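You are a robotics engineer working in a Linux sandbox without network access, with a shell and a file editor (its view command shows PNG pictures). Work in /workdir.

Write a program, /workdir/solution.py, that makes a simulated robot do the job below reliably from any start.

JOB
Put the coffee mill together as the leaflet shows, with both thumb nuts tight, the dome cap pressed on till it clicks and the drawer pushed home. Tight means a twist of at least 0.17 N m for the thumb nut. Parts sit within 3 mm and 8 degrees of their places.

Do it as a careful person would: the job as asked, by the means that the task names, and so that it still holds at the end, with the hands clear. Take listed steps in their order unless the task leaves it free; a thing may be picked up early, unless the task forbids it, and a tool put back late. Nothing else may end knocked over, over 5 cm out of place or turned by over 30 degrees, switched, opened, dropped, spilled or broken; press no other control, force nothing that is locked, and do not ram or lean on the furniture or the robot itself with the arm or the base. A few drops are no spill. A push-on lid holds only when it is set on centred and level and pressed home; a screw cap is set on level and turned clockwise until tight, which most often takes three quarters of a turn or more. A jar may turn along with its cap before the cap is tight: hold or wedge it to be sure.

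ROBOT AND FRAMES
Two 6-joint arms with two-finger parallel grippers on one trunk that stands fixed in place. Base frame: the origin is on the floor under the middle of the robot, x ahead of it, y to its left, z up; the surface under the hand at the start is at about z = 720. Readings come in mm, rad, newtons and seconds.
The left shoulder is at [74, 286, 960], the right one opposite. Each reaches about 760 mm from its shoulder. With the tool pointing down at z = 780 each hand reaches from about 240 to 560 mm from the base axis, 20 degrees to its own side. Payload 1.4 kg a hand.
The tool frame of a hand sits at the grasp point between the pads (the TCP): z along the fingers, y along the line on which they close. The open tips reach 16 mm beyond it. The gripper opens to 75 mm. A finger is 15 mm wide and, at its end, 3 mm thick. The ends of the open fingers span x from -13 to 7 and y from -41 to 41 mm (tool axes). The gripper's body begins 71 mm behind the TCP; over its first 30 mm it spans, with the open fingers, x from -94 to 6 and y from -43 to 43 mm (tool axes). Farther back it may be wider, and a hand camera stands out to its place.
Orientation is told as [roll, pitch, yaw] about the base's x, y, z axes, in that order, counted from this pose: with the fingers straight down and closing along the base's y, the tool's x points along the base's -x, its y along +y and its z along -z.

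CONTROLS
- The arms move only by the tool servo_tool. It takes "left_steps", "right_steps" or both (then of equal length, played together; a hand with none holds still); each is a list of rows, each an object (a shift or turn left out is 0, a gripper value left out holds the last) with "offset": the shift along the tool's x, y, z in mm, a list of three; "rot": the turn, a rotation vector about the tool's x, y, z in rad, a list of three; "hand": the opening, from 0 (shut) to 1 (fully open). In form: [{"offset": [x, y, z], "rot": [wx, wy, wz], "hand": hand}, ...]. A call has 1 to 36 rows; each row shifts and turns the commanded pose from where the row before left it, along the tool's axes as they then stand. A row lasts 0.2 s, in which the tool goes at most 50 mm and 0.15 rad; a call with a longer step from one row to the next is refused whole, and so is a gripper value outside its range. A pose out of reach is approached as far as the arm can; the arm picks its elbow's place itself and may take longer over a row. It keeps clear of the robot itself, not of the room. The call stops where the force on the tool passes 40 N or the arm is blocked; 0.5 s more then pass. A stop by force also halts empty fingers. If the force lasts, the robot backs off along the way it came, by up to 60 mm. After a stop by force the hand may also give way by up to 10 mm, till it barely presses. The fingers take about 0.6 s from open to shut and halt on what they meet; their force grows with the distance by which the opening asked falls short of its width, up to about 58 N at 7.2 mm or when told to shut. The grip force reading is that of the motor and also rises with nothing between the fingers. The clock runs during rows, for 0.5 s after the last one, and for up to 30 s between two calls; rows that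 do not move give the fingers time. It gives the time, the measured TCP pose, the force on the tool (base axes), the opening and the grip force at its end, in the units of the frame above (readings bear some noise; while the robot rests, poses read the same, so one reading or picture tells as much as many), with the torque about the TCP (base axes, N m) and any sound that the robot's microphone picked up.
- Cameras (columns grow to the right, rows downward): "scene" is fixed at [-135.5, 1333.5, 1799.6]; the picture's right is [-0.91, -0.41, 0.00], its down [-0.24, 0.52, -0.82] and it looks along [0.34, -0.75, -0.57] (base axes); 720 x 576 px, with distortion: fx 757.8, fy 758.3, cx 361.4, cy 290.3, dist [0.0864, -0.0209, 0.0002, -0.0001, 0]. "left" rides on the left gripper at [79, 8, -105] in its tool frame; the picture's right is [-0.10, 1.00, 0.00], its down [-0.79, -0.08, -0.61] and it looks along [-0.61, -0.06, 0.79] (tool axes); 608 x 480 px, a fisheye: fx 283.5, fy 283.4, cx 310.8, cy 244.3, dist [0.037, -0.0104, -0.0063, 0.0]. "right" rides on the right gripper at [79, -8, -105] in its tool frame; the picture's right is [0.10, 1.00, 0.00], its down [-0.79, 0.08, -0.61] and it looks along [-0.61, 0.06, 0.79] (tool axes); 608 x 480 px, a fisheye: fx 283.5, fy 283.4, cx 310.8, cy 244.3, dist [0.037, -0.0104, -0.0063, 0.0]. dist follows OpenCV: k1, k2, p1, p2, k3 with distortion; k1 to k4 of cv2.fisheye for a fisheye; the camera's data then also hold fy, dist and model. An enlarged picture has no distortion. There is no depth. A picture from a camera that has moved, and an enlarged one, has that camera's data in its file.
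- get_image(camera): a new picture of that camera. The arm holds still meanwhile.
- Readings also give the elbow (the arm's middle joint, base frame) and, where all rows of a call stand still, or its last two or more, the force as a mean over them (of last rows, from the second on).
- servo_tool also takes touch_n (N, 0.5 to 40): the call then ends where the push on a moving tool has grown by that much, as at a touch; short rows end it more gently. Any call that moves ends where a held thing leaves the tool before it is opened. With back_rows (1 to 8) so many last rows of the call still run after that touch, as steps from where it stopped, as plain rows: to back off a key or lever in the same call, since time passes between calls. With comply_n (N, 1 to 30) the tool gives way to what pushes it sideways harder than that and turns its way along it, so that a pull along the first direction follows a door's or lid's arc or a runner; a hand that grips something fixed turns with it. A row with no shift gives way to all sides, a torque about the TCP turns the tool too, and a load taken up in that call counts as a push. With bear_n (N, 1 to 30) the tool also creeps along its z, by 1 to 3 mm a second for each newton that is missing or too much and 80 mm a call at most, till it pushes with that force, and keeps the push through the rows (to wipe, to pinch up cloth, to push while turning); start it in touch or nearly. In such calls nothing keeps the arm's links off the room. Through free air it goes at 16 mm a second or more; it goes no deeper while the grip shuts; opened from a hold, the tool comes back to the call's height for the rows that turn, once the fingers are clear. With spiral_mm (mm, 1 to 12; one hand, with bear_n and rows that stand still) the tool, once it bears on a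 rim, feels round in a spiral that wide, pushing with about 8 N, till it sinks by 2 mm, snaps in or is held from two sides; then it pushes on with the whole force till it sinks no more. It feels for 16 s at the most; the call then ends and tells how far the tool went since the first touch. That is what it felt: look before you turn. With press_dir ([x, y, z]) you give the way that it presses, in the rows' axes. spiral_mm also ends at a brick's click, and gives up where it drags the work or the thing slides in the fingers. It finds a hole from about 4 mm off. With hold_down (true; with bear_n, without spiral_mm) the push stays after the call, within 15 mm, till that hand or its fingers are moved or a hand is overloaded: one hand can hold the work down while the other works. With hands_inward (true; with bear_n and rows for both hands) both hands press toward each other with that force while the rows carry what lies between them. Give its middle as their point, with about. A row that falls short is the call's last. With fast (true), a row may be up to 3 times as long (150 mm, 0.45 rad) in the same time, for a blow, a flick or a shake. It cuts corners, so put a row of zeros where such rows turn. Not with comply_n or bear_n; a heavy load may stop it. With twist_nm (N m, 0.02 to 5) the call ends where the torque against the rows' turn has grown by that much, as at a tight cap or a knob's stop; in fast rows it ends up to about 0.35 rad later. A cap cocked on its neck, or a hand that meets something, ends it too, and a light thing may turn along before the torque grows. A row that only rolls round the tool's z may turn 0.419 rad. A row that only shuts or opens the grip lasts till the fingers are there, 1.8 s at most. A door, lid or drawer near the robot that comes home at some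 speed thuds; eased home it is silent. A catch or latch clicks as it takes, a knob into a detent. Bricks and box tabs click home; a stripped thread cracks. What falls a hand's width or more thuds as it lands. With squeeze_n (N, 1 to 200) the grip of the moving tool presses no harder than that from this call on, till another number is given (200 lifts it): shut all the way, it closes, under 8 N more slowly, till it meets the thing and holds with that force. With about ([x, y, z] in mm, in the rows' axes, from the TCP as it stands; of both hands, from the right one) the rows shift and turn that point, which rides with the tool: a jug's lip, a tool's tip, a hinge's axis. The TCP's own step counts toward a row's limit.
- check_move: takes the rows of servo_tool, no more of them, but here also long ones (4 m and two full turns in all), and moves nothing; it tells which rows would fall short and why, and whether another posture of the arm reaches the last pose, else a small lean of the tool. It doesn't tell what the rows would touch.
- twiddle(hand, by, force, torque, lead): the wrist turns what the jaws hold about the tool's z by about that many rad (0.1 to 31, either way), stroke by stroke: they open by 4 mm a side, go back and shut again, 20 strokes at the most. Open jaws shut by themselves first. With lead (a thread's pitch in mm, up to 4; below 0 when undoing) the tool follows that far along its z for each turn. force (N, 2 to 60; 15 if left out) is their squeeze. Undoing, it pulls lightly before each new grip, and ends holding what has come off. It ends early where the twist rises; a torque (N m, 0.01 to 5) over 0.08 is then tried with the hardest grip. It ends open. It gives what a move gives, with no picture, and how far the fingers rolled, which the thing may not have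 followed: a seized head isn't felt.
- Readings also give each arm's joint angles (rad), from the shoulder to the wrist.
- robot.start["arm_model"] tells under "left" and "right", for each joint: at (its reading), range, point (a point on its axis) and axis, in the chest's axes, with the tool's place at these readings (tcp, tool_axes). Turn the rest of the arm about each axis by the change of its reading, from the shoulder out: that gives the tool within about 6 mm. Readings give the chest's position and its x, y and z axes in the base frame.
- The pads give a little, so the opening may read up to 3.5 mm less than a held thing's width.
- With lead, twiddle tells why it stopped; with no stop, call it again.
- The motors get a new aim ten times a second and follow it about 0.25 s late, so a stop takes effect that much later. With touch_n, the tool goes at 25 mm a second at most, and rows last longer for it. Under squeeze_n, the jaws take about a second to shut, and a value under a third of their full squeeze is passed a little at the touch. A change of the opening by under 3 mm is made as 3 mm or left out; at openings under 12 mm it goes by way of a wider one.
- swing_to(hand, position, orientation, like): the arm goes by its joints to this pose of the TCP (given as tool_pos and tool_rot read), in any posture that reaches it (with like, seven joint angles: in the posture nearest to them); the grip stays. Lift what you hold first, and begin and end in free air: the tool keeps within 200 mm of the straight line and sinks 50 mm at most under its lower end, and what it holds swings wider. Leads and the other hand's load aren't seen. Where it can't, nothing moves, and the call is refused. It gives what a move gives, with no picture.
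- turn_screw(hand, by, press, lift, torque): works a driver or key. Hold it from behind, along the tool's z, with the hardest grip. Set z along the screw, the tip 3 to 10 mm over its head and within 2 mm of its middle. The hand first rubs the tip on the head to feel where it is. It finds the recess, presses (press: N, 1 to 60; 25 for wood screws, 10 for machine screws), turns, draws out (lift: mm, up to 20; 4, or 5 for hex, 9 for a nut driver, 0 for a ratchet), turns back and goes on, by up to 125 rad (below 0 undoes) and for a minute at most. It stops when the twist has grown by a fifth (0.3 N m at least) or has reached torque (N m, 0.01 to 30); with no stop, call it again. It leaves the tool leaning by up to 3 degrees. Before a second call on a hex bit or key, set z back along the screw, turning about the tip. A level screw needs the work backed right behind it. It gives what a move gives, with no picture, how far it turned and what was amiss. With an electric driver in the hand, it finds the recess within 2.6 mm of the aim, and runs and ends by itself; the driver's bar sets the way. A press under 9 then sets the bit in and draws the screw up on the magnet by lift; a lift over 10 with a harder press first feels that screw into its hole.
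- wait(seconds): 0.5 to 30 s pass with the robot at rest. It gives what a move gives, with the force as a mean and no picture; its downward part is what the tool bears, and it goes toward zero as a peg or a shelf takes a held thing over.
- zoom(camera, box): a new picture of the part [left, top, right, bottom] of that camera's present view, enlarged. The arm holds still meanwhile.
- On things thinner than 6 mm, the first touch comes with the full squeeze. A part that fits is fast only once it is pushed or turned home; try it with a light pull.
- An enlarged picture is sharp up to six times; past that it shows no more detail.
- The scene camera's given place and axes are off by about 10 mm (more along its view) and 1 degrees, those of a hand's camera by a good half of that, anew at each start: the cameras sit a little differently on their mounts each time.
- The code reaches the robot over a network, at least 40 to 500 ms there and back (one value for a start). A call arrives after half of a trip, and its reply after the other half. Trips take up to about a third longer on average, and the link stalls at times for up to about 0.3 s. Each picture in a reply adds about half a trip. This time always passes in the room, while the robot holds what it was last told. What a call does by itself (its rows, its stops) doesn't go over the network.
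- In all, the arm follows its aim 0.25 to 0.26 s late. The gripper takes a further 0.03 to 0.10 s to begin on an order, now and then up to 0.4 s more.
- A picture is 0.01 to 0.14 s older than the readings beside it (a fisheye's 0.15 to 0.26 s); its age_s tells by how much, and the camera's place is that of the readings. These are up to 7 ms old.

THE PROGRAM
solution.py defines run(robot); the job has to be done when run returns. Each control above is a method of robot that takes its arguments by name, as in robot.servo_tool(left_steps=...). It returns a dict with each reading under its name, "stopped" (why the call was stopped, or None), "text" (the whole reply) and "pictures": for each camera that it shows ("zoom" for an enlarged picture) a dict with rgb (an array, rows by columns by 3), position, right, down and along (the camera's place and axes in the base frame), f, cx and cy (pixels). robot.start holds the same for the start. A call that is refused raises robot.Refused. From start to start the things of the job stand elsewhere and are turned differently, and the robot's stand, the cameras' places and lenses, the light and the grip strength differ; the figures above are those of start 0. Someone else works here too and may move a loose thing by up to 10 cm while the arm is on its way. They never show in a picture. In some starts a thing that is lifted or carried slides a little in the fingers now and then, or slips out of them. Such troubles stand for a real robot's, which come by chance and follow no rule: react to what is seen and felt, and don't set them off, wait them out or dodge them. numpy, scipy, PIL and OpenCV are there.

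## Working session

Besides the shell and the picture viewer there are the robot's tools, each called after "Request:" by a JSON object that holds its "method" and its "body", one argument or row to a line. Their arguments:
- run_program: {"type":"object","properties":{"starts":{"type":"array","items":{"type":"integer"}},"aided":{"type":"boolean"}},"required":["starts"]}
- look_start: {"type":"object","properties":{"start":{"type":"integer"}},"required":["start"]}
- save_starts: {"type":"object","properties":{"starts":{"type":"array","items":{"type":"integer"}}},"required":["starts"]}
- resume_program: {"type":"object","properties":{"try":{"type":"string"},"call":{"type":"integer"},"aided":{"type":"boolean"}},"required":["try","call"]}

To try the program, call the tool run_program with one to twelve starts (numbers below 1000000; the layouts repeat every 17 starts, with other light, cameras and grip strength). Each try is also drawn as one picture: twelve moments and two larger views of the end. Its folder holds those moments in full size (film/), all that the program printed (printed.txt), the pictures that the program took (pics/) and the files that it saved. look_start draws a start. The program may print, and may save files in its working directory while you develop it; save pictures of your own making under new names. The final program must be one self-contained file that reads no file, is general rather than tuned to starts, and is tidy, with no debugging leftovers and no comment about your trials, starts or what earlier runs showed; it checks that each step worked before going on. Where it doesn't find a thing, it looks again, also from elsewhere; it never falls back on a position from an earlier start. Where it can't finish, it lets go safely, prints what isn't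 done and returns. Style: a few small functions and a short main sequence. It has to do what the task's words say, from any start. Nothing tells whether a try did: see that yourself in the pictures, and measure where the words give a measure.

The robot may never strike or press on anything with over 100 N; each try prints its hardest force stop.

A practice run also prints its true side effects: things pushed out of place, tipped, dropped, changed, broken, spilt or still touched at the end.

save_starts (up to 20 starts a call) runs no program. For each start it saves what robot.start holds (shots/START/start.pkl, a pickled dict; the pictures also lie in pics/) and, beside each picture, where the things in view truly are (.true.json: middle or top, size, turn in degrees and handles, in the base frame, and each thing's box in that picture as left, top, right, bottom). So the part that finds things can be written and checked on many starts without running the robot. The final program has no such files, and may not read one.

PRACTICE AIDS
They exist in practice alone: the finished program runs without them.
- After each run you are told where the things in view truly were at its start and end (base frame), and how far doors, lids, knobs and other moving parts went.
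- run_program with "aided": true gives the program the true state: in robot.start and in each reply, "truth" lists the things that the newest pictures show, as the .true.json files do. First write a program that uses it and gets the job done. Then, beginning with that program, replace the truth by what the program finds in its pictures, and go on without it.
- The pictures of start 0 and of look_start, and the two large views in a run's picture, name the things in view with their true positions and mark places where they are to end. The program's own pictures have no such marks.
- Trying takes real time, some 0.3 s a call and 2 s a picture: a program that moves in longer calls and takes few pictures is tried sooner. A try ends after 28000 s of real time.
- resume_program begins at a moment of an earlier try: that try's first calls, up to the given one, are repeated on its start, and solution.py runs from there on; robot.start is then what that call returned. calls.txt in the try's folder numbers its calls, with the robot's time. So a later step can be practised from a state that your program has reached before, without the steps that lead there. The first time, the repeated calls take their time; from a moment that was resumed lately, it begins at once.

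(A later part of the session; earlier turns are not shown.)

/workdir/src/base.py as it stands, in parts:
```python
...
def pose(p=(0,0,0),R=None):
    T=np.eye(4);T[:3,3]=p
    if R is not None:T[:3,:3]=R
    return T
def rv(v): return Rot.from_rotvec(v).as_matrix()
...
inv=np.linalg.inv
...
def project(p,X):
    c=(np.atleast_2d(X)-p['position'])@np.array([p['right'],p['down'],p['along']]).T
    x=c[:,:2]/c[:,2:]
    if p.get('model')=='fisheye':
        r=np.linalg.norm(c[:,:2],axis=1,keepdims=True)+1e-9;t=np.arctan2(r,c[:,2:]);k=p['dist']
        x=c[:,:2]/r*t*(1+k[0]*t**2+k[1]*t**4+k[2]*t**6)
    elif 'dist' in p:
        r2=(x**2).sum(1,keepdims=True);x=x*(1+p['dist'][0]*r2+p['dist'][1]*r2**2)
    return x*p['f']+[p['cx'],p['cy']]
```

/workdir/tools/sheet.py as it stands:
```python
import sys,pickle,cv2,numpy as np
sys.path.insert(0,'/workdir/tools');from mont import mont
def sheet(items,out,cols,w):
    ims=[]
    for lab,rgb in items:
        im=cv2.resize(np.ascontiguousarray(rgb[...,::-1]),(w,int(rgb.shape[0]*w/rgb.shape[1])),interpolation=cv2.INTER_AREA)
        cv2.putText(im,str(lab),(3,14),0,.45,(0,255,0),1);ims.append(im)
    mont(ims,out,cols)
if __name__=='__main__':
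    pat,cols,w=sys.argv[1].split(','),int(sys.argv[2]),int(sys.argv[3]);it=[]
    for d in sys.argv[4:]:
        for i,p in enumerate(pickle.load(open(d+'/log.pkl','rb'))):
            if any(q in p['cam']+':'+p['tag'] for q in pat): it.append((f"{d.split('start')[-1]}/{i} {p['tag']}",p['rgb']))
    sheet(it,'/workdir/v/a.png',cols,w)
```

View /workdir/v/a.png

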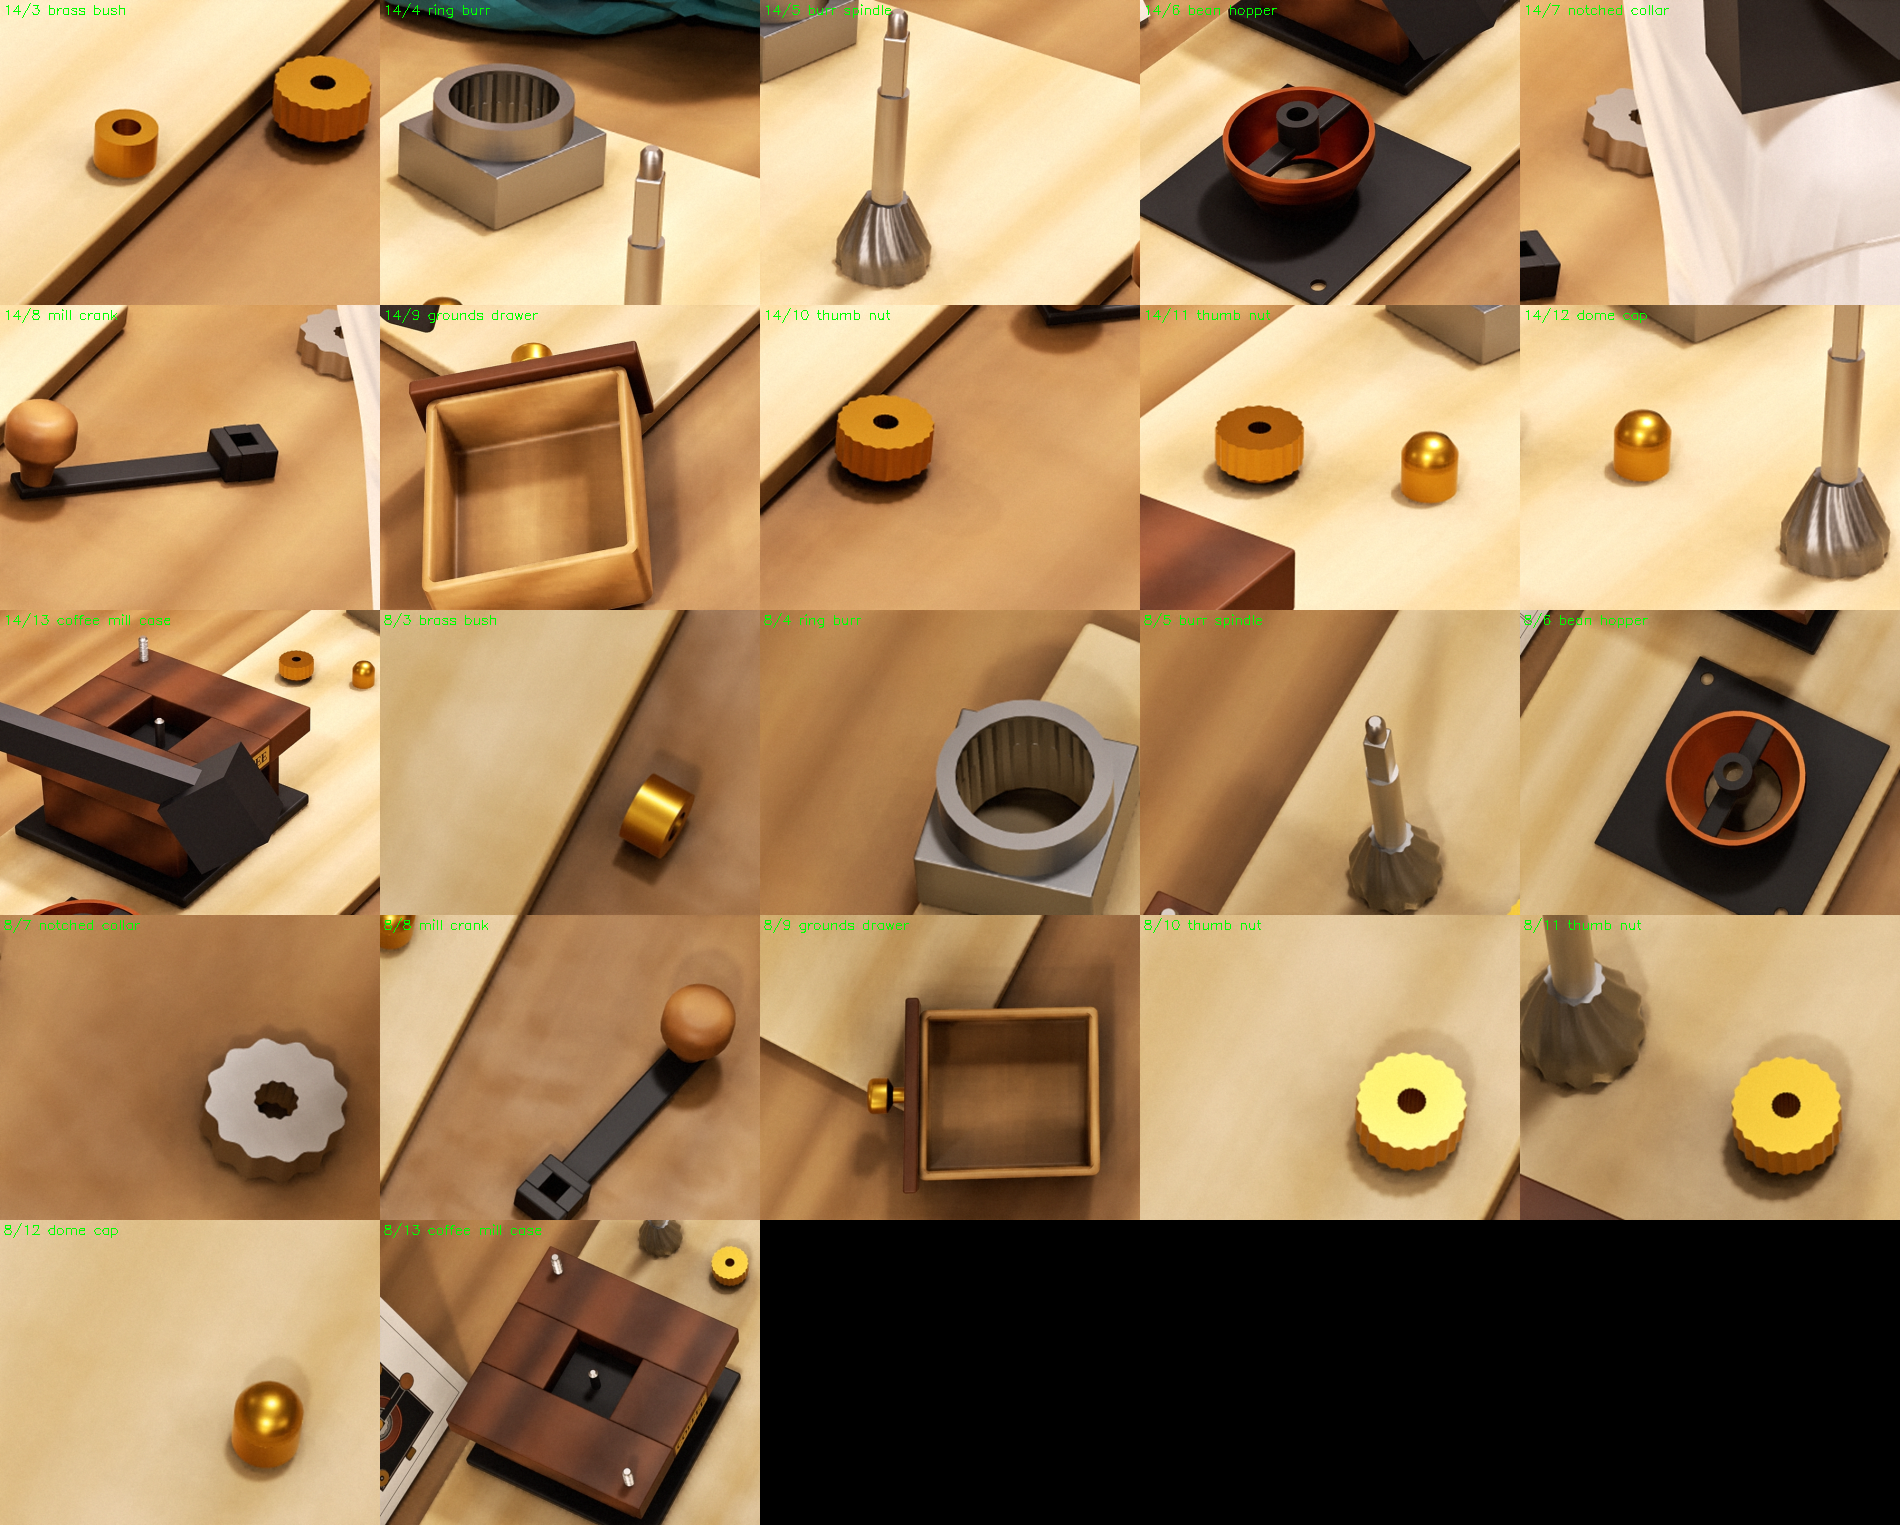

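```bash
cd /workdir; cat > src/v0.py <<'E'
def unit(v): return v/(np.linalg.norm(v,axis=-1,keepdims=True)+1e-12)
def apply(T,P): return P@T[:3,:3].T+T[:3,3]
def loft(rings,at=np.eye(4)):
    "rings: array (k,m,3) -> quads grid"
    return apply(at,np.asarray(rings,float))
def lathe(profile,at=(0,0,0),R=None,sides=40,flutes=0,depth=0):
    a=np.arange(sides)*2*np.pi/sides
    k=(1+depth*np.cos(flutes*a))*(1+(np.pi/sides)**2/2)
    return loft([np.c_[r*k*np.cos(a),r*k*np.sin(a),np.full(sides,z)] for r,z in profile],pose(at,R))
def frame(profile,at=(0,0,0)):
    return loft([[(x,y,z),(-x,y,z),(-x,-y,z),(x,-y,z)] for x,y,z in profile],pose(at))
def box(x0,x1,y0,y1,z0,z1):
    x,y=(x1-x0)/2,(y1-y0)/2
    return frame([(0,0,z0),(x,y,z0),(x,y,z1),(0,0,z1)],(x0+x,y0+y,0))
def rod(r,z0,z1,at=(0,0,0),R=None,sides=24): return lathe([(0,z0),(r,z0),(r,z1),(0,z1)],at,R,sides)
class Shape:
    def __init__(s,solids,gap,counts=None):
        tris=[];E=[]
        for g in solids:
            h=np.roll(g,-1,1)
            n=unit(np.cross(h[1:]-g[:-1],g[1:]-h[:-1]))
            tris+=[np.stack([g[:-1],h[:-1],h[1:]],2).reshape(-1,3,3),np.stack([g[:-1],h[1:],g[1:]],2).reshape(-1,3,3)]
            E.append(np.stack([g[1:-1],h[1:-1],n[:-1],n[1:]],2).reshape(-1,4,3))
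            E.append(np.stack([g[:-1],g[1:],n,np.roll(n,1,1)],2).reshape(-1,4,3))
            if np.allclose(g[0],g[-1]): E.append(np.stack([g[0],h[0],n[-1],n[0]],1))
        tris=np.concatenate(tris);nn=np.cross(tris[:,1]-tris[:,0],tris[:,2]-tris[:,0])
        ok=np.linalg.norm(nn,axis=1)>1e-6;s.tris=tris[ok];s.tn=unit(nn[ok])
        E=np.concatenate(E);L=np.linalg.norm(E[:,1]-E[:,0],axis=1)
        if counts is None: counts=np.where((L>1e-6)&((E[:,2]*E[:,3]).sum(1)<.9999),np.maximum(1,np.round(L/gap)),0).astype(int)
        s.counts=counts
        i=np.repeat(np.arange(len(E)),counts);t=(np.arange(len(i))-np.repeat(np.cumsum(counts)-counts,counts)+.5)/counts[i]
        s.P=E[i,0]+t[:,None]*(E[i,1]-E[i,0]);s.t=unit(E[i,1]-E[i,0]);s.n=E[i,2:]
        s.w=np.minimum(1,L[i]/counts[i]/gap)
        s.sharp=(s.n[:,0]*s.n[:,1]).sum(1)<.8
def hidden(shape,T,eye,P,slack=.6):
    tri=apply(T,shape.tris)-eye
    det=np.linalg.det(tri);tri=tri[det<-1e-3]
    if not len(tri): return np.zeros(len(P),bool)
    D=P-eye
    c=(np.linalg.inv(tri).transpose(2,0,1).reshape(-1,3).astype(np.float32)@D.T.astype(np.float32)).reshape(3,len(tri),-1)
    return ((c.min(0)>0)&(c.sum(0)>1+slack/np.linalg.norm(D,axis=1))).any(0)
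def contour(shape,T,eye,others=()):
    e=apply(inv(T),eye)
    front=((e-shape.P)[:,None]*shape.n).sum(2)>0
    i=np.flatnonzero((front[:,0]!=front[:,1])|(shape.sharp&front[:,0]))
    for s,S in [(shape,T),*others]:
        i=i[~hidden(s,S,eye,apply(T,shape.P[i]))]
    return i
def tones(pic):
    if 'tones' not in pic:
        l=np.log(pic['rgb'].astype(np.float32)+12);g=l.mean(2,keepdims=True)
        pic['tones']=cv2.GaussianBlur(g+2*(l-g),(0,0),.8)
    return pic['tones']
def probe(pic,u,n,reach):
    "edge strength along the normals"
    step=max(1,reach/12);k=np.arange(-14,15)*step;im=tones(pic)
    if step>1.5: im=cv2.GaussianBlur(im,(0,0),step*.5)
    t=n[:,::-1]*[1,-1];c=0
    for side in(-1.5,0,1.5):
        q=(u[:,None]+k[None,:,None]*n[:,None]+side*step*t[:,None]).astype(np.float32)
        c=c+cv2.remap(im,q[...,0],q[...,1],cv2.INTER_LINEAR,borderMode=cv2.BORDER_REPLICATE)/3
    g=np.linalg.norm(c[:,2:]-c[:,:-2],axis=2)
    a,b,c=g[:,:-2],g[:,1:-1],g[:,2:]
    peak=(b>a)&(b>=c)
    off=k[2:-2]+step*np.clip(.5*(a-c)/np.minimum(a-2*b+c,-1e-6),-.5,.5)
    return off,peak*b
def observe(pic,shape,T,reach,others=()):
    i=contour(shape,T,pic['position'],others);P=apply(T,shape.P[i]);u=project(pic,P)
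    H,W=pic['rgb'].shape[:2]
    ok=(u>2).all(1)&(u<[W-3,H-3]).all(1)&((P-pic['position'])@pic['along']>5)
    i,P,u=i[ok],P[ok],u[ok]
    if len(i)<5: return None
    t=project(pic,P+.1*shape.t[i]@T[:3,:3].T)-u;n=unit(t)[:,::-1]*[1,-1]
    off,g=probe(pic,u,n,reach)
    return i,P,u,n,off,g
def nudge(T,d): return pose(T[:3,3]+d[:3],rv(d[3:])@T[:3,:3])
def diff(T,T0): return np.r_[T[:3,3]-T0[:3,3],Rot.from_matrix(T[:3,:3]@T0[:3,:3].T).as_rotvec()]
def pick(off,g,shift,sig):
    e=off-shift[:,None];s=g*g/(g*g+.12**2)*(1+.3*np.log1p(g/.1))/(1+(e/sig)**2)**2
    j=s.argmax(1);r=np.arange(len(j));return off[r,j],s[r,j]
def jac(pic,P,u,n,c):
    return np.stack([((project(pic,P+.01*d)-u)*n).sum(1)/.01 for d in np.eye(3)]+[((project(pic,P+1e-4*np.cross(d,P-c))-u)*n).sum(1)/1e-4 for d in np.eye(3)],1)
def refine(pic,shape,T,sigma=(20,20,20,.1,.1,.3),reaches=(24,12,6,4),others=()):
    T0=T;L=np.diag(1/np.square(sigma));score=0
    for reach in reaches:
        o=observe(pic,shape,T,reach,others)
        if o is None: return T,0
        i,P,u,n,off,g=o;J=jac(pic,P,u,n,T[:3,3]);d=np.zeros(6);e0=diff(T,T0)
        for sig in reach*np.array([.8,.6,.45,.35,.25]):
            y,w=pick(off,g,J@d,sig);w=w*shape.w[i]/sig**2
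            d=np.linalg.solve(J.T*w@J+L,J.T*w@y-L@e0)
        T=nudge(T,d)
        score=np.average(np.minimum(1,pick(off,g,J@d,2.5)[1]),weights=shape.w[i])
    return T,score
def coarse(pic,shape,Ts,span,others=(),keep=1,cell=4):
    im=cv2.GaussianBlur(tones(pic),(0,0),cell*.3)
    gx,gy=cv2.Sobel(im,cv2.CV_32F,1,0)/4,cv2.Sobel(im,cv2.CV_32F,0,1)/4
    xx,xy,yy=(gx*gx).sum(2),(gx*gy).sum(2),(gy*gy).sum(2);M=[]
    for a in np.arange(8)*np.pi/8:
        c,s=np.cos(a),np.sin(a);m=np.maximum(0,(c*c-s*s)*(xx-yy)+4*c*s*xy)/(xx+yy+.1**2)
        m=cv2.dilate(m*m*(xx+yy+.01)/(xx+yy+1e-6),np.ones((cell+1,cell+1)))[::cell,::cell]
        M.append(cv2.GaussianBlur(m,(0,0),.8))
    r=int(span/cell);M=np.pad(M,((0,0),(2*r,2*r),(2*r,2*r)));out=[]
    for T in Ts:
        i=contour(shape,T,pic['position'],others);P=apply(T,shape.P[i]);u=project(pic,P)
        t=project(pic,P+.1*shape.t[i]@T[:3,:3].T)-u;ch=np.round(np.arctan2(t[:,0],-t[:,1])/np.pi*8).astype(int)%8
        q=np.round(u/cell).astype(int)+r;S=np.zeros((2*r+1,2*r+1),np.float32)
        for (x,y),c,w in zip(q,ch,shape.w[i]):
            if 0<=x<M.shape[2]-2*r and 0<=y<M.shape[1]-2*r: S+=w*M[c,y:y+2*r+1,x:x+2*r+1]
        y,x=np.unravel_index(S.argmax(),S.shape);c=P.mean(0);u0=project(pic,c)[0]
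        A=np.array([project(pic,c+pic[k])[0]-u0 for k in('right','down')]).T
        d=np.linalg.solve(A,np.array([x-r,y-r])*cell)
        out.append((S.max()/shape.w[i].sum(),pose(T[:3,3]+d[0]*pic['right']+d[1]*pic['down'],T[:3,:3])))
    return [T for s,T in sorted(out,key=lambda o:-o[0])[:keep]]
def draw(pic,items,others=()):
    im=np.ascontiguousarray(pic['rgb'].copy())
    for shape,T in items:
        i=contour(shape,T,pic['position'],[o for o in list(items)+list(others) if o[1] is not T]);P=apply(T,shape.P[i])
        for u in project(pic,P[(P-pic['position'])@pic['along']>5]):
            if np.abs(u).max()<5000: cv2.circle(im,tuple(np.round(u*16).astype(int)),18,(0,255,0),-1,cv2.LINE_AA,4)
    return im
E
cat > tools/dims.py <<'E'
import sys,json,os
sys.path.insert(0,'/workdir/tools')
exec(open('/workdir/src/base.py').read());exec(open('/workdir/src/v0.py').read())
from sheet import sheet
RY=rv([0,-np.pi/2,0])
M={}
M['bush']=(dict(r=8,ri=3.5,h=10),lambda r,ri,h:[lathe([(ri,0),(r,0),(r,h),(ri,h),(ri,0)])],1.,['r'])
M['nut']=(dict(r=12,ri=3.2,h=14,b=4),lambda r,ri,h,b:[lathe([(ri,0),(8,0),(8,b),(r,b),(r,h),(ri,h),(ri,0)])],1.,['h'])
M['collar']=(dict(r=16,ri=5,h=9,d=.06),lambda r,ri,h,d:[lathe([(ri,0),(r,0),(r,h),(ri,h),(ri,0)],sides=72,flutes=12,depth=d)],1.,['r'])
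M['cap']=(dict(r=8,h1=10,r2=7,h2=13.5,r3=4,h=17),lambda r,h1,r2,h2,r3,h:[lathe([(0,0),(r,0),(r,h1),(r2,h2),(r3,h-.6),(0,h)])],1.,['r','h2'])
M['burr']=(dict(a=22,h1=18,r=21,ri=16.5,h=28),lambda a,h1,r,ri,h:[frame([(11,11,0),(a,a,0),(a,a,h1),(a-.1,a-.1,h1)]),lathe([(a-.5,h1),(r,h1),(r,h),(ri,h),(ri,0)]),*[box(-a+.1,a-.1,min(k*17,k*21.9),max(k*17,k*21.9),.1,h1-.1) for k in ()]],1.5,['a'])
M['spindle']=(dict(r0=14.2,h0=4,r1=6.5,h1=24,r=4.6,h2=62,a=3.2,h3=82,rp=3,h=90),lambda r0,h0,r1,h1,r,h2,a,h3,rp,h:[lathe([(0,0),(r0,0),(r0,h0),(r1,h1),(r,h1),(r,h2),(0,h2)]),box(-a,a,-a,a,h2,h3),lathe([(rp,h3),(rp,h-2.5),(rp*.85,h-1.2),(rp*.5,h),(0,h)],sides=24)],1.5,['h'])
M['crank']=(dict(a=9,ai=3.7,h=10,w=6,t=4,l=80,k=73,r=12,h1=20,h2=25,hk=31,rn=5,hn=11),lambda a,ai,h,w,t,l,k,r,h1,h2,hk,rn,hn:[frame([(ai,ai,0),(a,a,0),(a,a,h),(ai,ai,h),(ai,ai,0)]),box(a,l,-w,w,0,t),lathe([(rn*.9,t),(rn,hn),(r*.8,hn+4),(r,h1),(r*.98,h2),(r*.8,hk-2.3),(r*.45,hk-.3),(0,hk)],(k,0,0),sides=24)],1.5,['hk'])
M['hopper']=(dict(a=65,t=3,r0=24,r1=33,h1=24,r=37,h=40,ri=34.5,rh=10,rhi=5.2,hh=53,hb=38,w=6,s=56,rs=4),lambda a,t,r0,r1,h1,r,h,ri,rh,rhi,hh,hb,w,s,rs:[box(-a,a,-a,a,0,t),lathe([(r0,t),(r1,h1),(r,h),(ri,h),(r0-2,t)]),lathe([(rhi,hb),(rh,hb),(rh,hh),(rhi,hh),(rhi,hb)]),*[lathe([(rs+.1,t+.05),(rs,t+.05),(rs,0)],(k*s,-k*s,0),sides=24) for k in(1,-1)]],2.5,['a'])
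M['drawer']=(dict(w=42,l=88,h=40,t=4,W=48,T=7,H=44,z0=1,rk=9,k0=8,k1=20,zk=22),lambda w,l,h,t,W,T,H,z0,rk,k0,k1,zk:[frame([(0,0,z0),(l/2,w,z0),(l/2,w,h),(l/2-t,w-t,h),(l/2-t,w-t,4),(0,0,4)],(l/2,0,0)),box(-T,0,-W,W,0,H),lathe([(3.5,0),(3.5,k0),(rk,k0+2),(rk,k1-3),(rk*.7,k1),(0,k1)],(-T,0,zk),RY,sides=24)],3,['W'])
M['case']=(dict(a=65,t=20,p=23,d=18,s=56,rs=3,hs=17,b=67.5,z0=74,z1=68,wx0=50,wx1=50,wy=52,wi=44,hp=-2,rp=3),lambda a,t,p,d,s,rs,hs,b,z0,z1,wx0,wx1,wy,wi,hp,rp:[frame([(0,0,-t),(a,a,-t),(a,a,0),(p,p,0),(p,p,-d),(0,0,-d)]),box(-b,b,-b,b,-z0,-z1),box(-wx0,wx1,wi,wy,-z1,-t),box(-wx0,wx1,-wy,-wi,-z1,-t),rod(rp,-d,hp),*[rod(rs,0,hs,(k*s,-k*s,0)) for k in(1,-1)]],3,['b'])
if os.path.exists('/workdir/tools/dims.json'):
    for k,v in json.load(open('/workdir/tools/dims.json')).items(): M[k][0].update({a:b for a,b in v.items() if a in M[k][0]})
def shape(k,counts=None,**d): return Shape(M[k][1](**{**M[k][0],**d}),M[k][2],counts)
def data(k,runs):
    for d in runs:
        for j,p in enumerate(pickle.load(open(d+'/log.pkl','rb'))):
            if p['tag'].split()[-1]!=k: continue
            ts=[t for t in p['seen'].values() if t['name']==p['tag']];H,W=p['rgb'].shape[:2]
            t=min(ts,key=lambda t:np.linalg.norm(project(p,np.array(t['centre']))[0]-[W/2,H/2]))
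            yield f"{d.split('start')[-1]}/{j}",p,t
def init(k,p,t):
    s=shape(k);V=s.tris.reshape(-1,3);c=(V.min(0)+V.max(0))/2;y=np.radians(t['yaw']+(0 if k=='crank' else 90))
    Ts=[]
    for tl in [np.zeros(3)] if t['tilt']<2 else [np.radians(t['tilt'])*np.array([np.cos(a),np.sin(a),0]) for a in np.arange(12)*np.pi/6]:
        for dy in ([0] if k!='collar' else [0,.13,.26,.39]):
            R=rv(tl)@rv([0,0,y+dy]);Ts.append(pose(t['centre']-R@c,R))
    return max((refine(p,s,T) for T in coarse(p,s,Ts,200,keep=4)),key=lambda r:r[1])
def bundle(k,obs,rounds=4):
    d=M[k][0];free=[a for a in d if a not in M[k][3]]
    for rd in range(rounds):
        s=shape(k);alt=[shape(k,s.counts,**{a:d[a]+.01}) for a in free];A=np.eye(len(free))*.3;B=np.zeros(len(free))
        for o in obs:
            p=o[1];o[2],o[3]=refine(p,s,o[2],reaches=(12,6,4) if rd<2 else (5,4))
            if o[3]<.3: continue
            reach=max(5,24-7*rd);i,P,u,n,off,g=observe(p,s,o[2],reach);y,w=pick(off,g,np.zeros(len(i)),reach*.5);w=w*s.w[i]
            J=jac(p,P,u,n,o[2][:3,3]);K=np.stack([((project(p,apply(o[2],a.P[i]))-u)*n).sum(1)/.01 for a in alt],1)
            G=np.linalg.solve(J.T*w@J+np.eye(6)*1e-3,J.T*w);K=K-J@(G@K);y=y-J@(G@y)
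            A+=K.T*w@K;B+=K.T*w@y
        for a,v in zip(free,np.linalg.solve(A,B)): d[a]=float(d[a]+v)
    print(k,{a:round(v,2) for a,v in d.items()})
if __name__=='__main__':
    import glob
    runs=sorted(glob.glob('/workdir/runs/005_*'));out=[]
    for k in sys.argv[2:]:
        obs=[[lab,p,*init(k,p,t),t] for lab,p,t in data(k,runs)]
        if sys.argv[1]!='0':
            bundle(k,obs,int(sys.argv[1]))
            json.dump({a:m[0] for a,m in M.items()},open('/workdir/tools/dims.json','w'))
        s=shape(k);V=s.tris.reshape(-1,3);print(' size',np.ptp(V,axis=0).round(1),obs[0][4]['size'],' scores',[round(o[3],2) for o in obs])
        pickle.dump([(o[0],o[2],o[3],o[4]) for o in obs],open(f'/tmp/obs_{k}.pkl','wb'))
        n=12//len(sys.argv[2:])
        out+=[(f'{o[0]} {o[3]:.2f}',draw(o[1],[(s,o[2])])) for o in obs[::-1][::max(1,len(obs)//n)][:n]]
    sheet(out,'/workdir/v/a.png',4,480)
E
export OMP_NUM_THREADS=1; time python3 tools/dims.py 0 case hopper drawer crank 2>&1 | sed 's/np.float64//g'
```

```text
 size [135. 135.  91.] [135.0, 135.0, 91.0]  scores [(0.52), (0.79), (0.8), (0.62), (0.54), (0.54), (0.76), (0.64), (0.69), (0.76), (0.74), (0.77), (0.64), (0.87), (0.13), (0.8), (0.82), (0.74), (0.85), (0.74), (0.75), (0.81), (0.84), (0.81), (0.78), (0.58), (0.72), (0.58)]
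 size [130. 130.  53.] [130.0, 130.0, 53.0]  scores [(0.81), (0.56), (0.69), (0.82), (0.82), (0.86), (0.2), (0.76), (0.8), (0.84), (0.71), (0.69)]
 size [115.  96.  44.] [96.0, 118.0, 44.0]  scores [(0.77), (0.68), (0.73), (0.71), (0.71), (0.66), (0.48), (0.73), (0.68), (0.81), (0.63), (0.74)]
 size [94.1 24.2 31. ] [94.0, 24.0, 31.0]  scores [(0.73), (0.62), (0.67), (0.77), (0.81), (0.48), (0.68), (0.8), (0.84), (0.84), (0.83), (0.89)]
real	0m9.521s
user	0m8.632s
sys	0m0.685s
```

View /workdir/v/a.png

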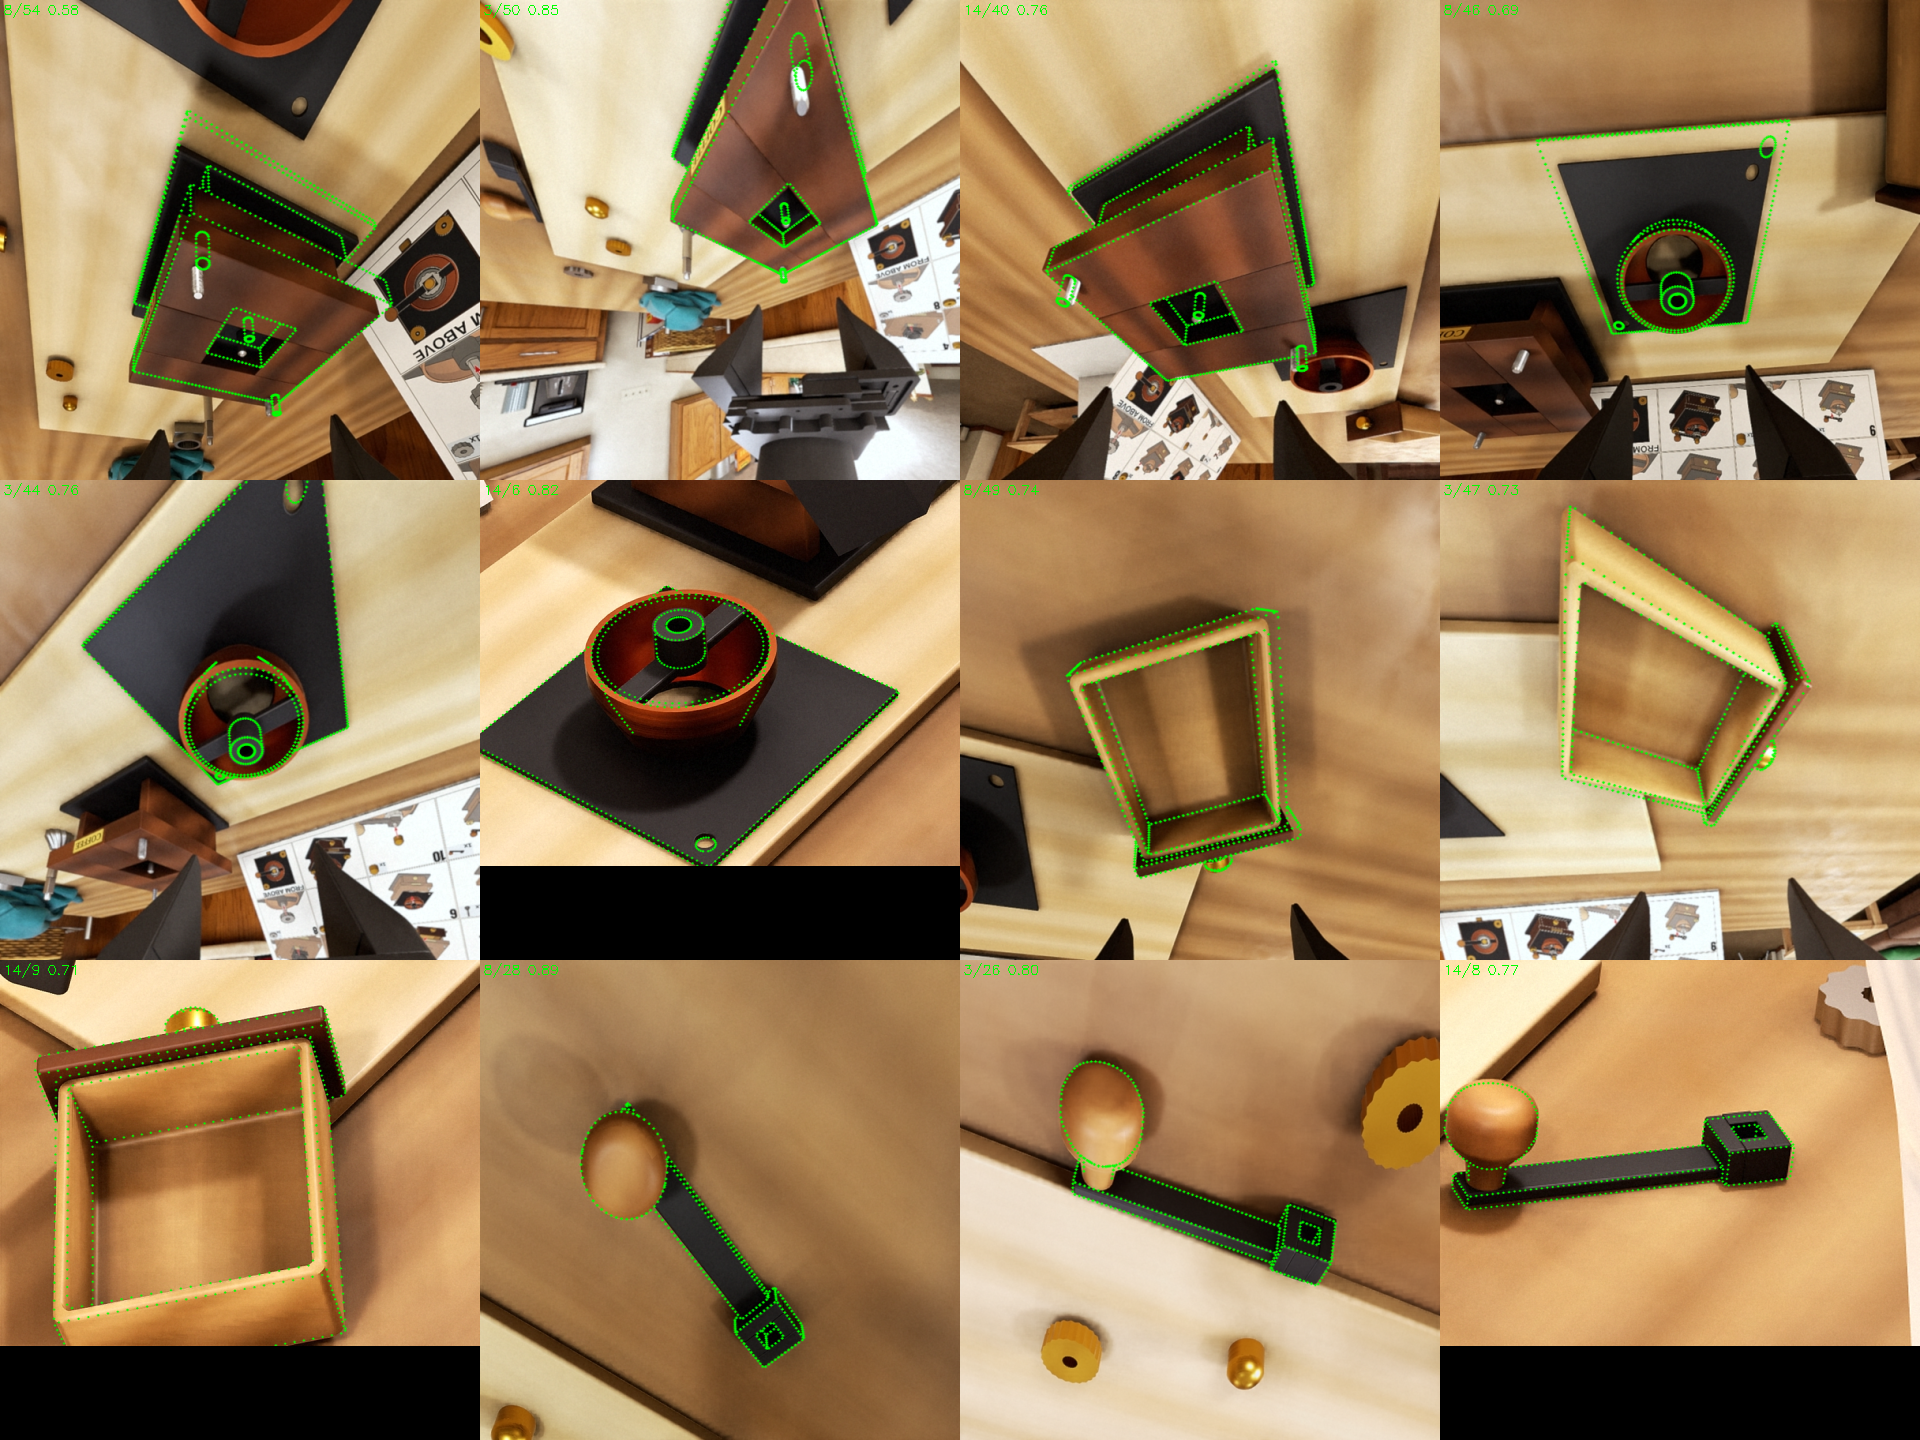

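```bash
cd /workdir; cat > /tmp/t.py <<'E'
import pickle,glob,numpy as np,cv2
for d in sorted(glob.glob('runs/005*')):
    L=pickle.load(open(d+'/log.pkl','rb'))
    for cam in('right','left','scene'):
        ps=[p for p in L if p['cam']==cam and p['tag'] not in('wide','over')][-8:]
        im=np.concatenate([p['rgb'].astype(np.float32) for p in ps]);a=cv2.GaussianBlur(im,(0,0),1.);b=cv2.GaussianBlur(im,(0,0),3)
        g=b.mean(2);e=(a-b);l=e.mean(2);c=e[...,0]-e[...,2]
        print(d[-3:],cam,' '.join(f"{lo}:{1.48*np.median(np.abs(l[m])):.1f}/{1.48*np.median(np.abs(c[m])):.1f}" for lo,hi in((0,20),(20,40),(40,70),(70,120),(120,180),(180,250)) for m in [(g>lo)&(g<hi)] if m.sum()>500))
E
python3 /tmp/t.py
```

```text
rt0 right 0:0.6/0.4 20:1.9/0.8 40:0.6/0.5 70:1.1/0.7 120:0.5/0.3 180:0.5/0.3
rt0 left 0:0.8/0.6 20:1.1/0.8 40:1.3/1.0 70:0.9/0.5 120:0.9/0.5 180:1.4/0.6
rt0 scene 0:1.1/0.8 20:1.6/1.1 40:1.2/0.8 70:1.1/0.7 120:1.2/0.7 180:1.0/0.6
t14 right 0:1.2/0.9 20:2.6/1.8 40:1.8/1.3 70:1.4/1.0 120:1.2/0.7 180:1.0/0.7
t14 left 0:1.3/0.9 20:2.0/1.4 40:2.0/1.4 70:1.9/1.1 120:1.5/0.8 180:1.2/0.8
t14 scene 0:1.3/1.0 20:1.3/0.9 40:1.6/1.1 70:1.8/1.2 120:1.1/0.7 180:0.9/0.7
rt3 right 0:0.7/0.5 20:1.4/0.7 40:2.2/1.2 70:1.3/0.9 120:0.7/0.4 180:0.5/0.4
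rt3 left 0:1.3/0.9 20:1.5/0.9 40:1.9/1.2 70:2.5/1.6 120:1.8/1.0 180:1.3/0.9
rt3 scene 0:0.4/0.3 20:1.1/0.5 40:0.5/0.3 70:0.4/0.3 120:0.4/0.3 180:0.7/0.6
rt8 right 0:1.0/0.7 20:2.1/1.3 40:1.3/0.9 70:1.3/0.8 120:0.9/0.5 180:0.7/0.5
rt8 left 0:1.1/0.8 20:1.7/1.3 40:2.2/1.6 70:1.9/1.1 120:1.2/0.7 180:1.0/0.6
rt8 scene 0:1.2/0.8 20:1.5/1.1 40:1.4/0.9 70:1.2/0.8 120:1.0/0.6 180:0.9/0.6
```

```bash
cd /workdir; python3 - <<'E'
s=open('src/v0.py').read()
a=s.index('def tones');b=s.index('def probe')
s=s[:a]+'''FAINT=.065
def tones(pic):
    if 'tones' not in pic:
        l=np.log(pic['rgb'].astype(np.float32)+60);g=l.mean(2,keepdims=True)
        pic['tones']=cv2.GaussianBlur(g+2*(l-g),(0,0),.9)
    return pic['tones']
'''+s[b:]
s=s.replace("for side in(-1.5,0,1.5)","for side in(-2,0,2)").replace("s=g*g/(g*g+.12**2)*(1+.3*np.log1p(g/.1))","s=g**3/(g**3+FAINT**3)*(1+.3*np.log1p(g/FAINT))")
s=s.replace("pick(off,g,J@d,2.5)[1]","pick(off,np.minimum(g,2*FAINT),J@d,2.5)[1]/1.18")
a=s.index('def coarse');b=s.index('def draw')
s=s[:a]+'''def edge_maps(pic,cell):
    if 'edges' not in pic:
        im=tones(pic);gx,gy=cv2.Sobel(im,cv2.CV_32F,1,0)/4,cv2.Sobel(im,cv2.CV_32F,0,1)/4
        xx,xy,yy=(gx*gx).sum(2),(gx*gy).sum(2),(gy*gy).sum(2);g2=xx+yy+1e-9
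        pic['edges']=[np.maximum(0,(np.cos(2*a)*(xx-yy)+2*np.sin(2*a)*xy)/g2).astype(np.float32)**3*g2/(g2+(1.5*FAINT)**2) for a in np.arange(8)*np.pi/8]
    if cell not in pic:
        M=np.array([cv2.GaussianBlur(cv2.dilate(m,np.ones((cell+1,cell+1)))[::cell,::cell],(0,0),.8) for m in pic['edges']])
        M-=.6*M.mean(0);M[:,[0,-1]]=M[:,:,[0,-1]]=.05;pic[cell]=M
    return pic[cell]
RNG=np.random.default_rng(0)
def search(pic,shape,guesses,sigma,others=(),keep=4,count=4000):
    sigma=np.array(sigma,float);pool=[];views=[]
    for T in guesses:
        i=contour(shape,T,pic['position'],others)
        P=apply(T,shape.P[i]);ok=(P-pic['position'])@pic['along']>10;i=i[ok]
        if len(i)<10: continue
        c=np.cumsum(shape.w[i]);i=i[np.searchsorted(c,np.linspace(0,c[-1],122)[1:-1])]
        P=apply(T,shape.P[i]);u=project(pic,P);t=project(pic,P+.1*shape.t[i]@T[:3,:3].T)-u
        J=np.stack([(project(pic,apply(nudge(T,d*.05*sigma),shape.P[i]))-u)/.05 for d in np.eye(6)]).astype(np.float32)
        views.append((T,u.astype(np.float32),J,np.round(np.arctan2(t[:,0],-t[:,1])/np.pi*8).astype(int)%8))
    if not views: return []
    spread=np.median(np.linalg.norm(views[0][2],axis=2),axis=1)
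    first=int(np.clip(2**np.round(np.log2(spread.max()/5)),2,16))
    seeds=[(k,np.zeros(6)) for k in range(len(views))];width=np.ones(6);n=max(300,count//len(views))
    for cell in (first,max(2,first//2),max(2,first//4)):
        M=edge_maps(pic,cell);found=[]
        for k,z0 in seeds:
            T,u,J,ch=views[k];z=z0+width*RNG.standard_normal((n,6));z[0]=z0
            q=((u+np.tensordot(z.astype(np.float32),J,1))/cell+.5).astype(int)
            s=M[ch,q[...,1].clip(0,M.shape[1]-1),q[...,0].clip(0,M.shape[2]-1)].mean(1)-.002*(z*z).sum(1)
            found+=[(s[j],k,z[j]) for j in np.argsort(-s)[:40]]
        seeds=[]
        for s,k,z in sorted(found,key=lambda f:-f[0]):
            if len(seeds)<16 and all(k!=k1 or np.linalg.norm(np.tensordot(z-z1,views[k][2],1),axis=1).mean()>1.5*cell for k1,z1 in seeds): seeds.append((k,z))
        width=np.minimum(.6,.8*cell/(spread+1e-6));n=250
    return [nudge(views[k][0],z*sigma) for k,z in seeds[:keep]]
def fit(pic,shape,guesses,sigma,others=(),keep=4,count=4000):
    return max((refine(pic,shape,T,sigma,(12,6,4),others) for T in search(pic,shape,guesses,sigma,others,keep,count)),key=lambda r:r[1],default=(guesses[0],0))
'''+s[b:]
open('src/v0.py','w').write(s)
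s=open('tools/dims.py').read()
s=s.replace("return max((refine(p,s,T) for T in coarse(p,s,Ts,200,keep=4)),key=lambda r:r[1])","return fit(p,s,Ts,(12,12,8,.05,.05,.05),count=20000,keep=6)")
s=s.replace("[round(o[3],2) for o in obs]","' '.join(f'{o[3]:.2f}' for o in obs)").replace("o[3]<.3:","o[3]<.75*np.median([q[3] for q in obs]):")
open('tools/dims.py','w').write(s)
E
export OMP_NUM_THREADS=1; time python3 tools/dims.py 5 case hopper drawer crank; python3 tools/dims.py 5 case hopper drawer crank
```

```text
case {'a': 67.41, 't': 17.32, 'p': 23.0, 'd': 16.73, 's': 56.68, 'rs': 1.43, 'hs': 15.26, 'b': 67.5, 'z0': 71.75, 'z1': 67.22, 'wx0': 51.98, 'wx1': 53.34, 'wy': 53.82, 'wi': 43.67, 'hp': 0.96, 'rp': 2.94}
 size [135. 135.  87.] [135.0, 135.0, 91.0]  scores 0.56 0.84 0.82 0.83 0.88 0.89 0.84 0.58 0.82 0.84 0.82 0.88 0.92 0.88 0.08 0.86 0.84 0.82 0.87 0.84 0.87 0.77 0.83 0.86 0.87 0.84 0.82 0.86
hopper {'a': 65, 't': 2.09, 'r0': 20.15, 'r1': 32.16, 'h1': 23.61, 'r': 36.8, 'h': 39.73, 'ri': 36.8, 'rh': 11.01, 'rhi': 5.59, 'hh': 52.78, 'hb': 33.9, 'w': 6.0, 's': 54.06, 'rs': 3.73}
 size [130.  130.   52.8] [130.0, 130.0, 53.0]  scores 0.87 0.87 0.92 0.86 0.90 0.95 0.18 0.89 0.89 0.95 0.84 0.87
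drawer {'w': 41.98, 'l': 89.36, 'h': 39.79, 't': 3.41, 'W': 48, 'T': 6.85, 'H': 45.01, 'z0': 1.4, 'rk': 8.77, 'k0': 7.39, 'k1': 20.13, 'zk': 24.63}
 size [116.3  96.   45. ] [96.0, 118.0, 44.0]  scores 0.73 0.59 0.73 0.69 0.65 0.66 0.48 0.71 0.70 0.68 0.67 0.71
case {'a': 67.41, 't': 17.39, 'p': 23.0, 'd': 16.74, 's': 56.5, 'rs': 0.07, 'hs': 15.95, 'b': 67.5, 'z0': 71.83, 'z1': 67.22, 'wx0': 52.03, 'wx1': 53.3, 'wy': 53.88, 'wi': 43.66, 'hp': 0.95, 'rp': 2.94}
 size [135.  135.   87.8] [135.0, 135.0, 91.0]  scores 0.57 0.88 0.86 0.87 0.88 0.91 0.85 0.59 0.85 0.86 0.85 0.88 0.92 0.88 0.09 0.90 0.87 0.87 0.86 0.86 0.86 0.79 0.86 0.88 0.89 0.82 0.84 0.86
hopper {'a': 65, 't': 2.03, 'r0': 19.38, 'r1': 29.18, 'h1': 18.82, 'r': 36.76, 'h': 39.7, 'ri': 36.79, 'rh': 11.01, 'rhi': 5.59, 'hh': 52.76, 'hb': 33.88, 'w': 6.0, 's': 54.01, 'rs': 3.76}
 size [130.  130.   52.8] [130.0, 130.0, 53.0]  scores 0.85 0.88 0.94 0.85 0.89 0.95 0.19 0.88 0.91 0.94 0.85 0.90
drawer {'w': 41.96, 'l': 90.97, 'h': 37.38, 't': 3.44, 'W': 48, 'T': 6.84, 'H': 43.97, 'z0': 0.25, 'rk': 8.66, 'k0': 7.38, 'k1': 20.17, 'zk': 24.21}
 size [118.  96.  44.] [96.0, 118.0, 44.0]  scores 0.77 0.67 0.73 0.77 0.75 0.74 0.48 0.76 0.82 0.77 0.82 0.71Traceback (most recent call last):
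  File "/workdir/tools/dims.py", line 53, in <module>
    bundle(k,obs,int(sys.argv[1]))
    ~~~~~~^^^^^^^^^^^^^^^^^^^^^^^^
  File "/workdir/tools/dims.py", line 37, in bundle
    s=shape(k);alt=[shape(k,s.counts,**{a:d[a]+.01}) for a in free];A=np.eye(len(free))*.3;B=np.zeros(len(free))
                    ~~~~~^^^^^^^^^^^^^^^^^^^^^^^^^^^
TypeError: shape() got multiple values for argument 'k'

real	0m24.489s
user	0m22.461s
sys	0m1.524s
Traceback (most recent call last):
  File "/workdir/tools/dims.py", line 53, in <module>
    bundle(k,obs,int(sys.argv[1]))
    ~~~~~~^^^^^^^^^^^^^^^^^^^^^^^^
  File "/workdir/tools/dims.py", line 37, in bundle
    s=shape(k);alt=[shape(k,s.counts,**{a:d[a]+.01}) for a in free];A=np.eye(len(free))*.3;B=np.zeros(len(free))
                    ~~~~~^^^^^^^^^^^^^^^^^^^^^^^^^^^
TypeError: shape() got multiple values for argument 'k'
```

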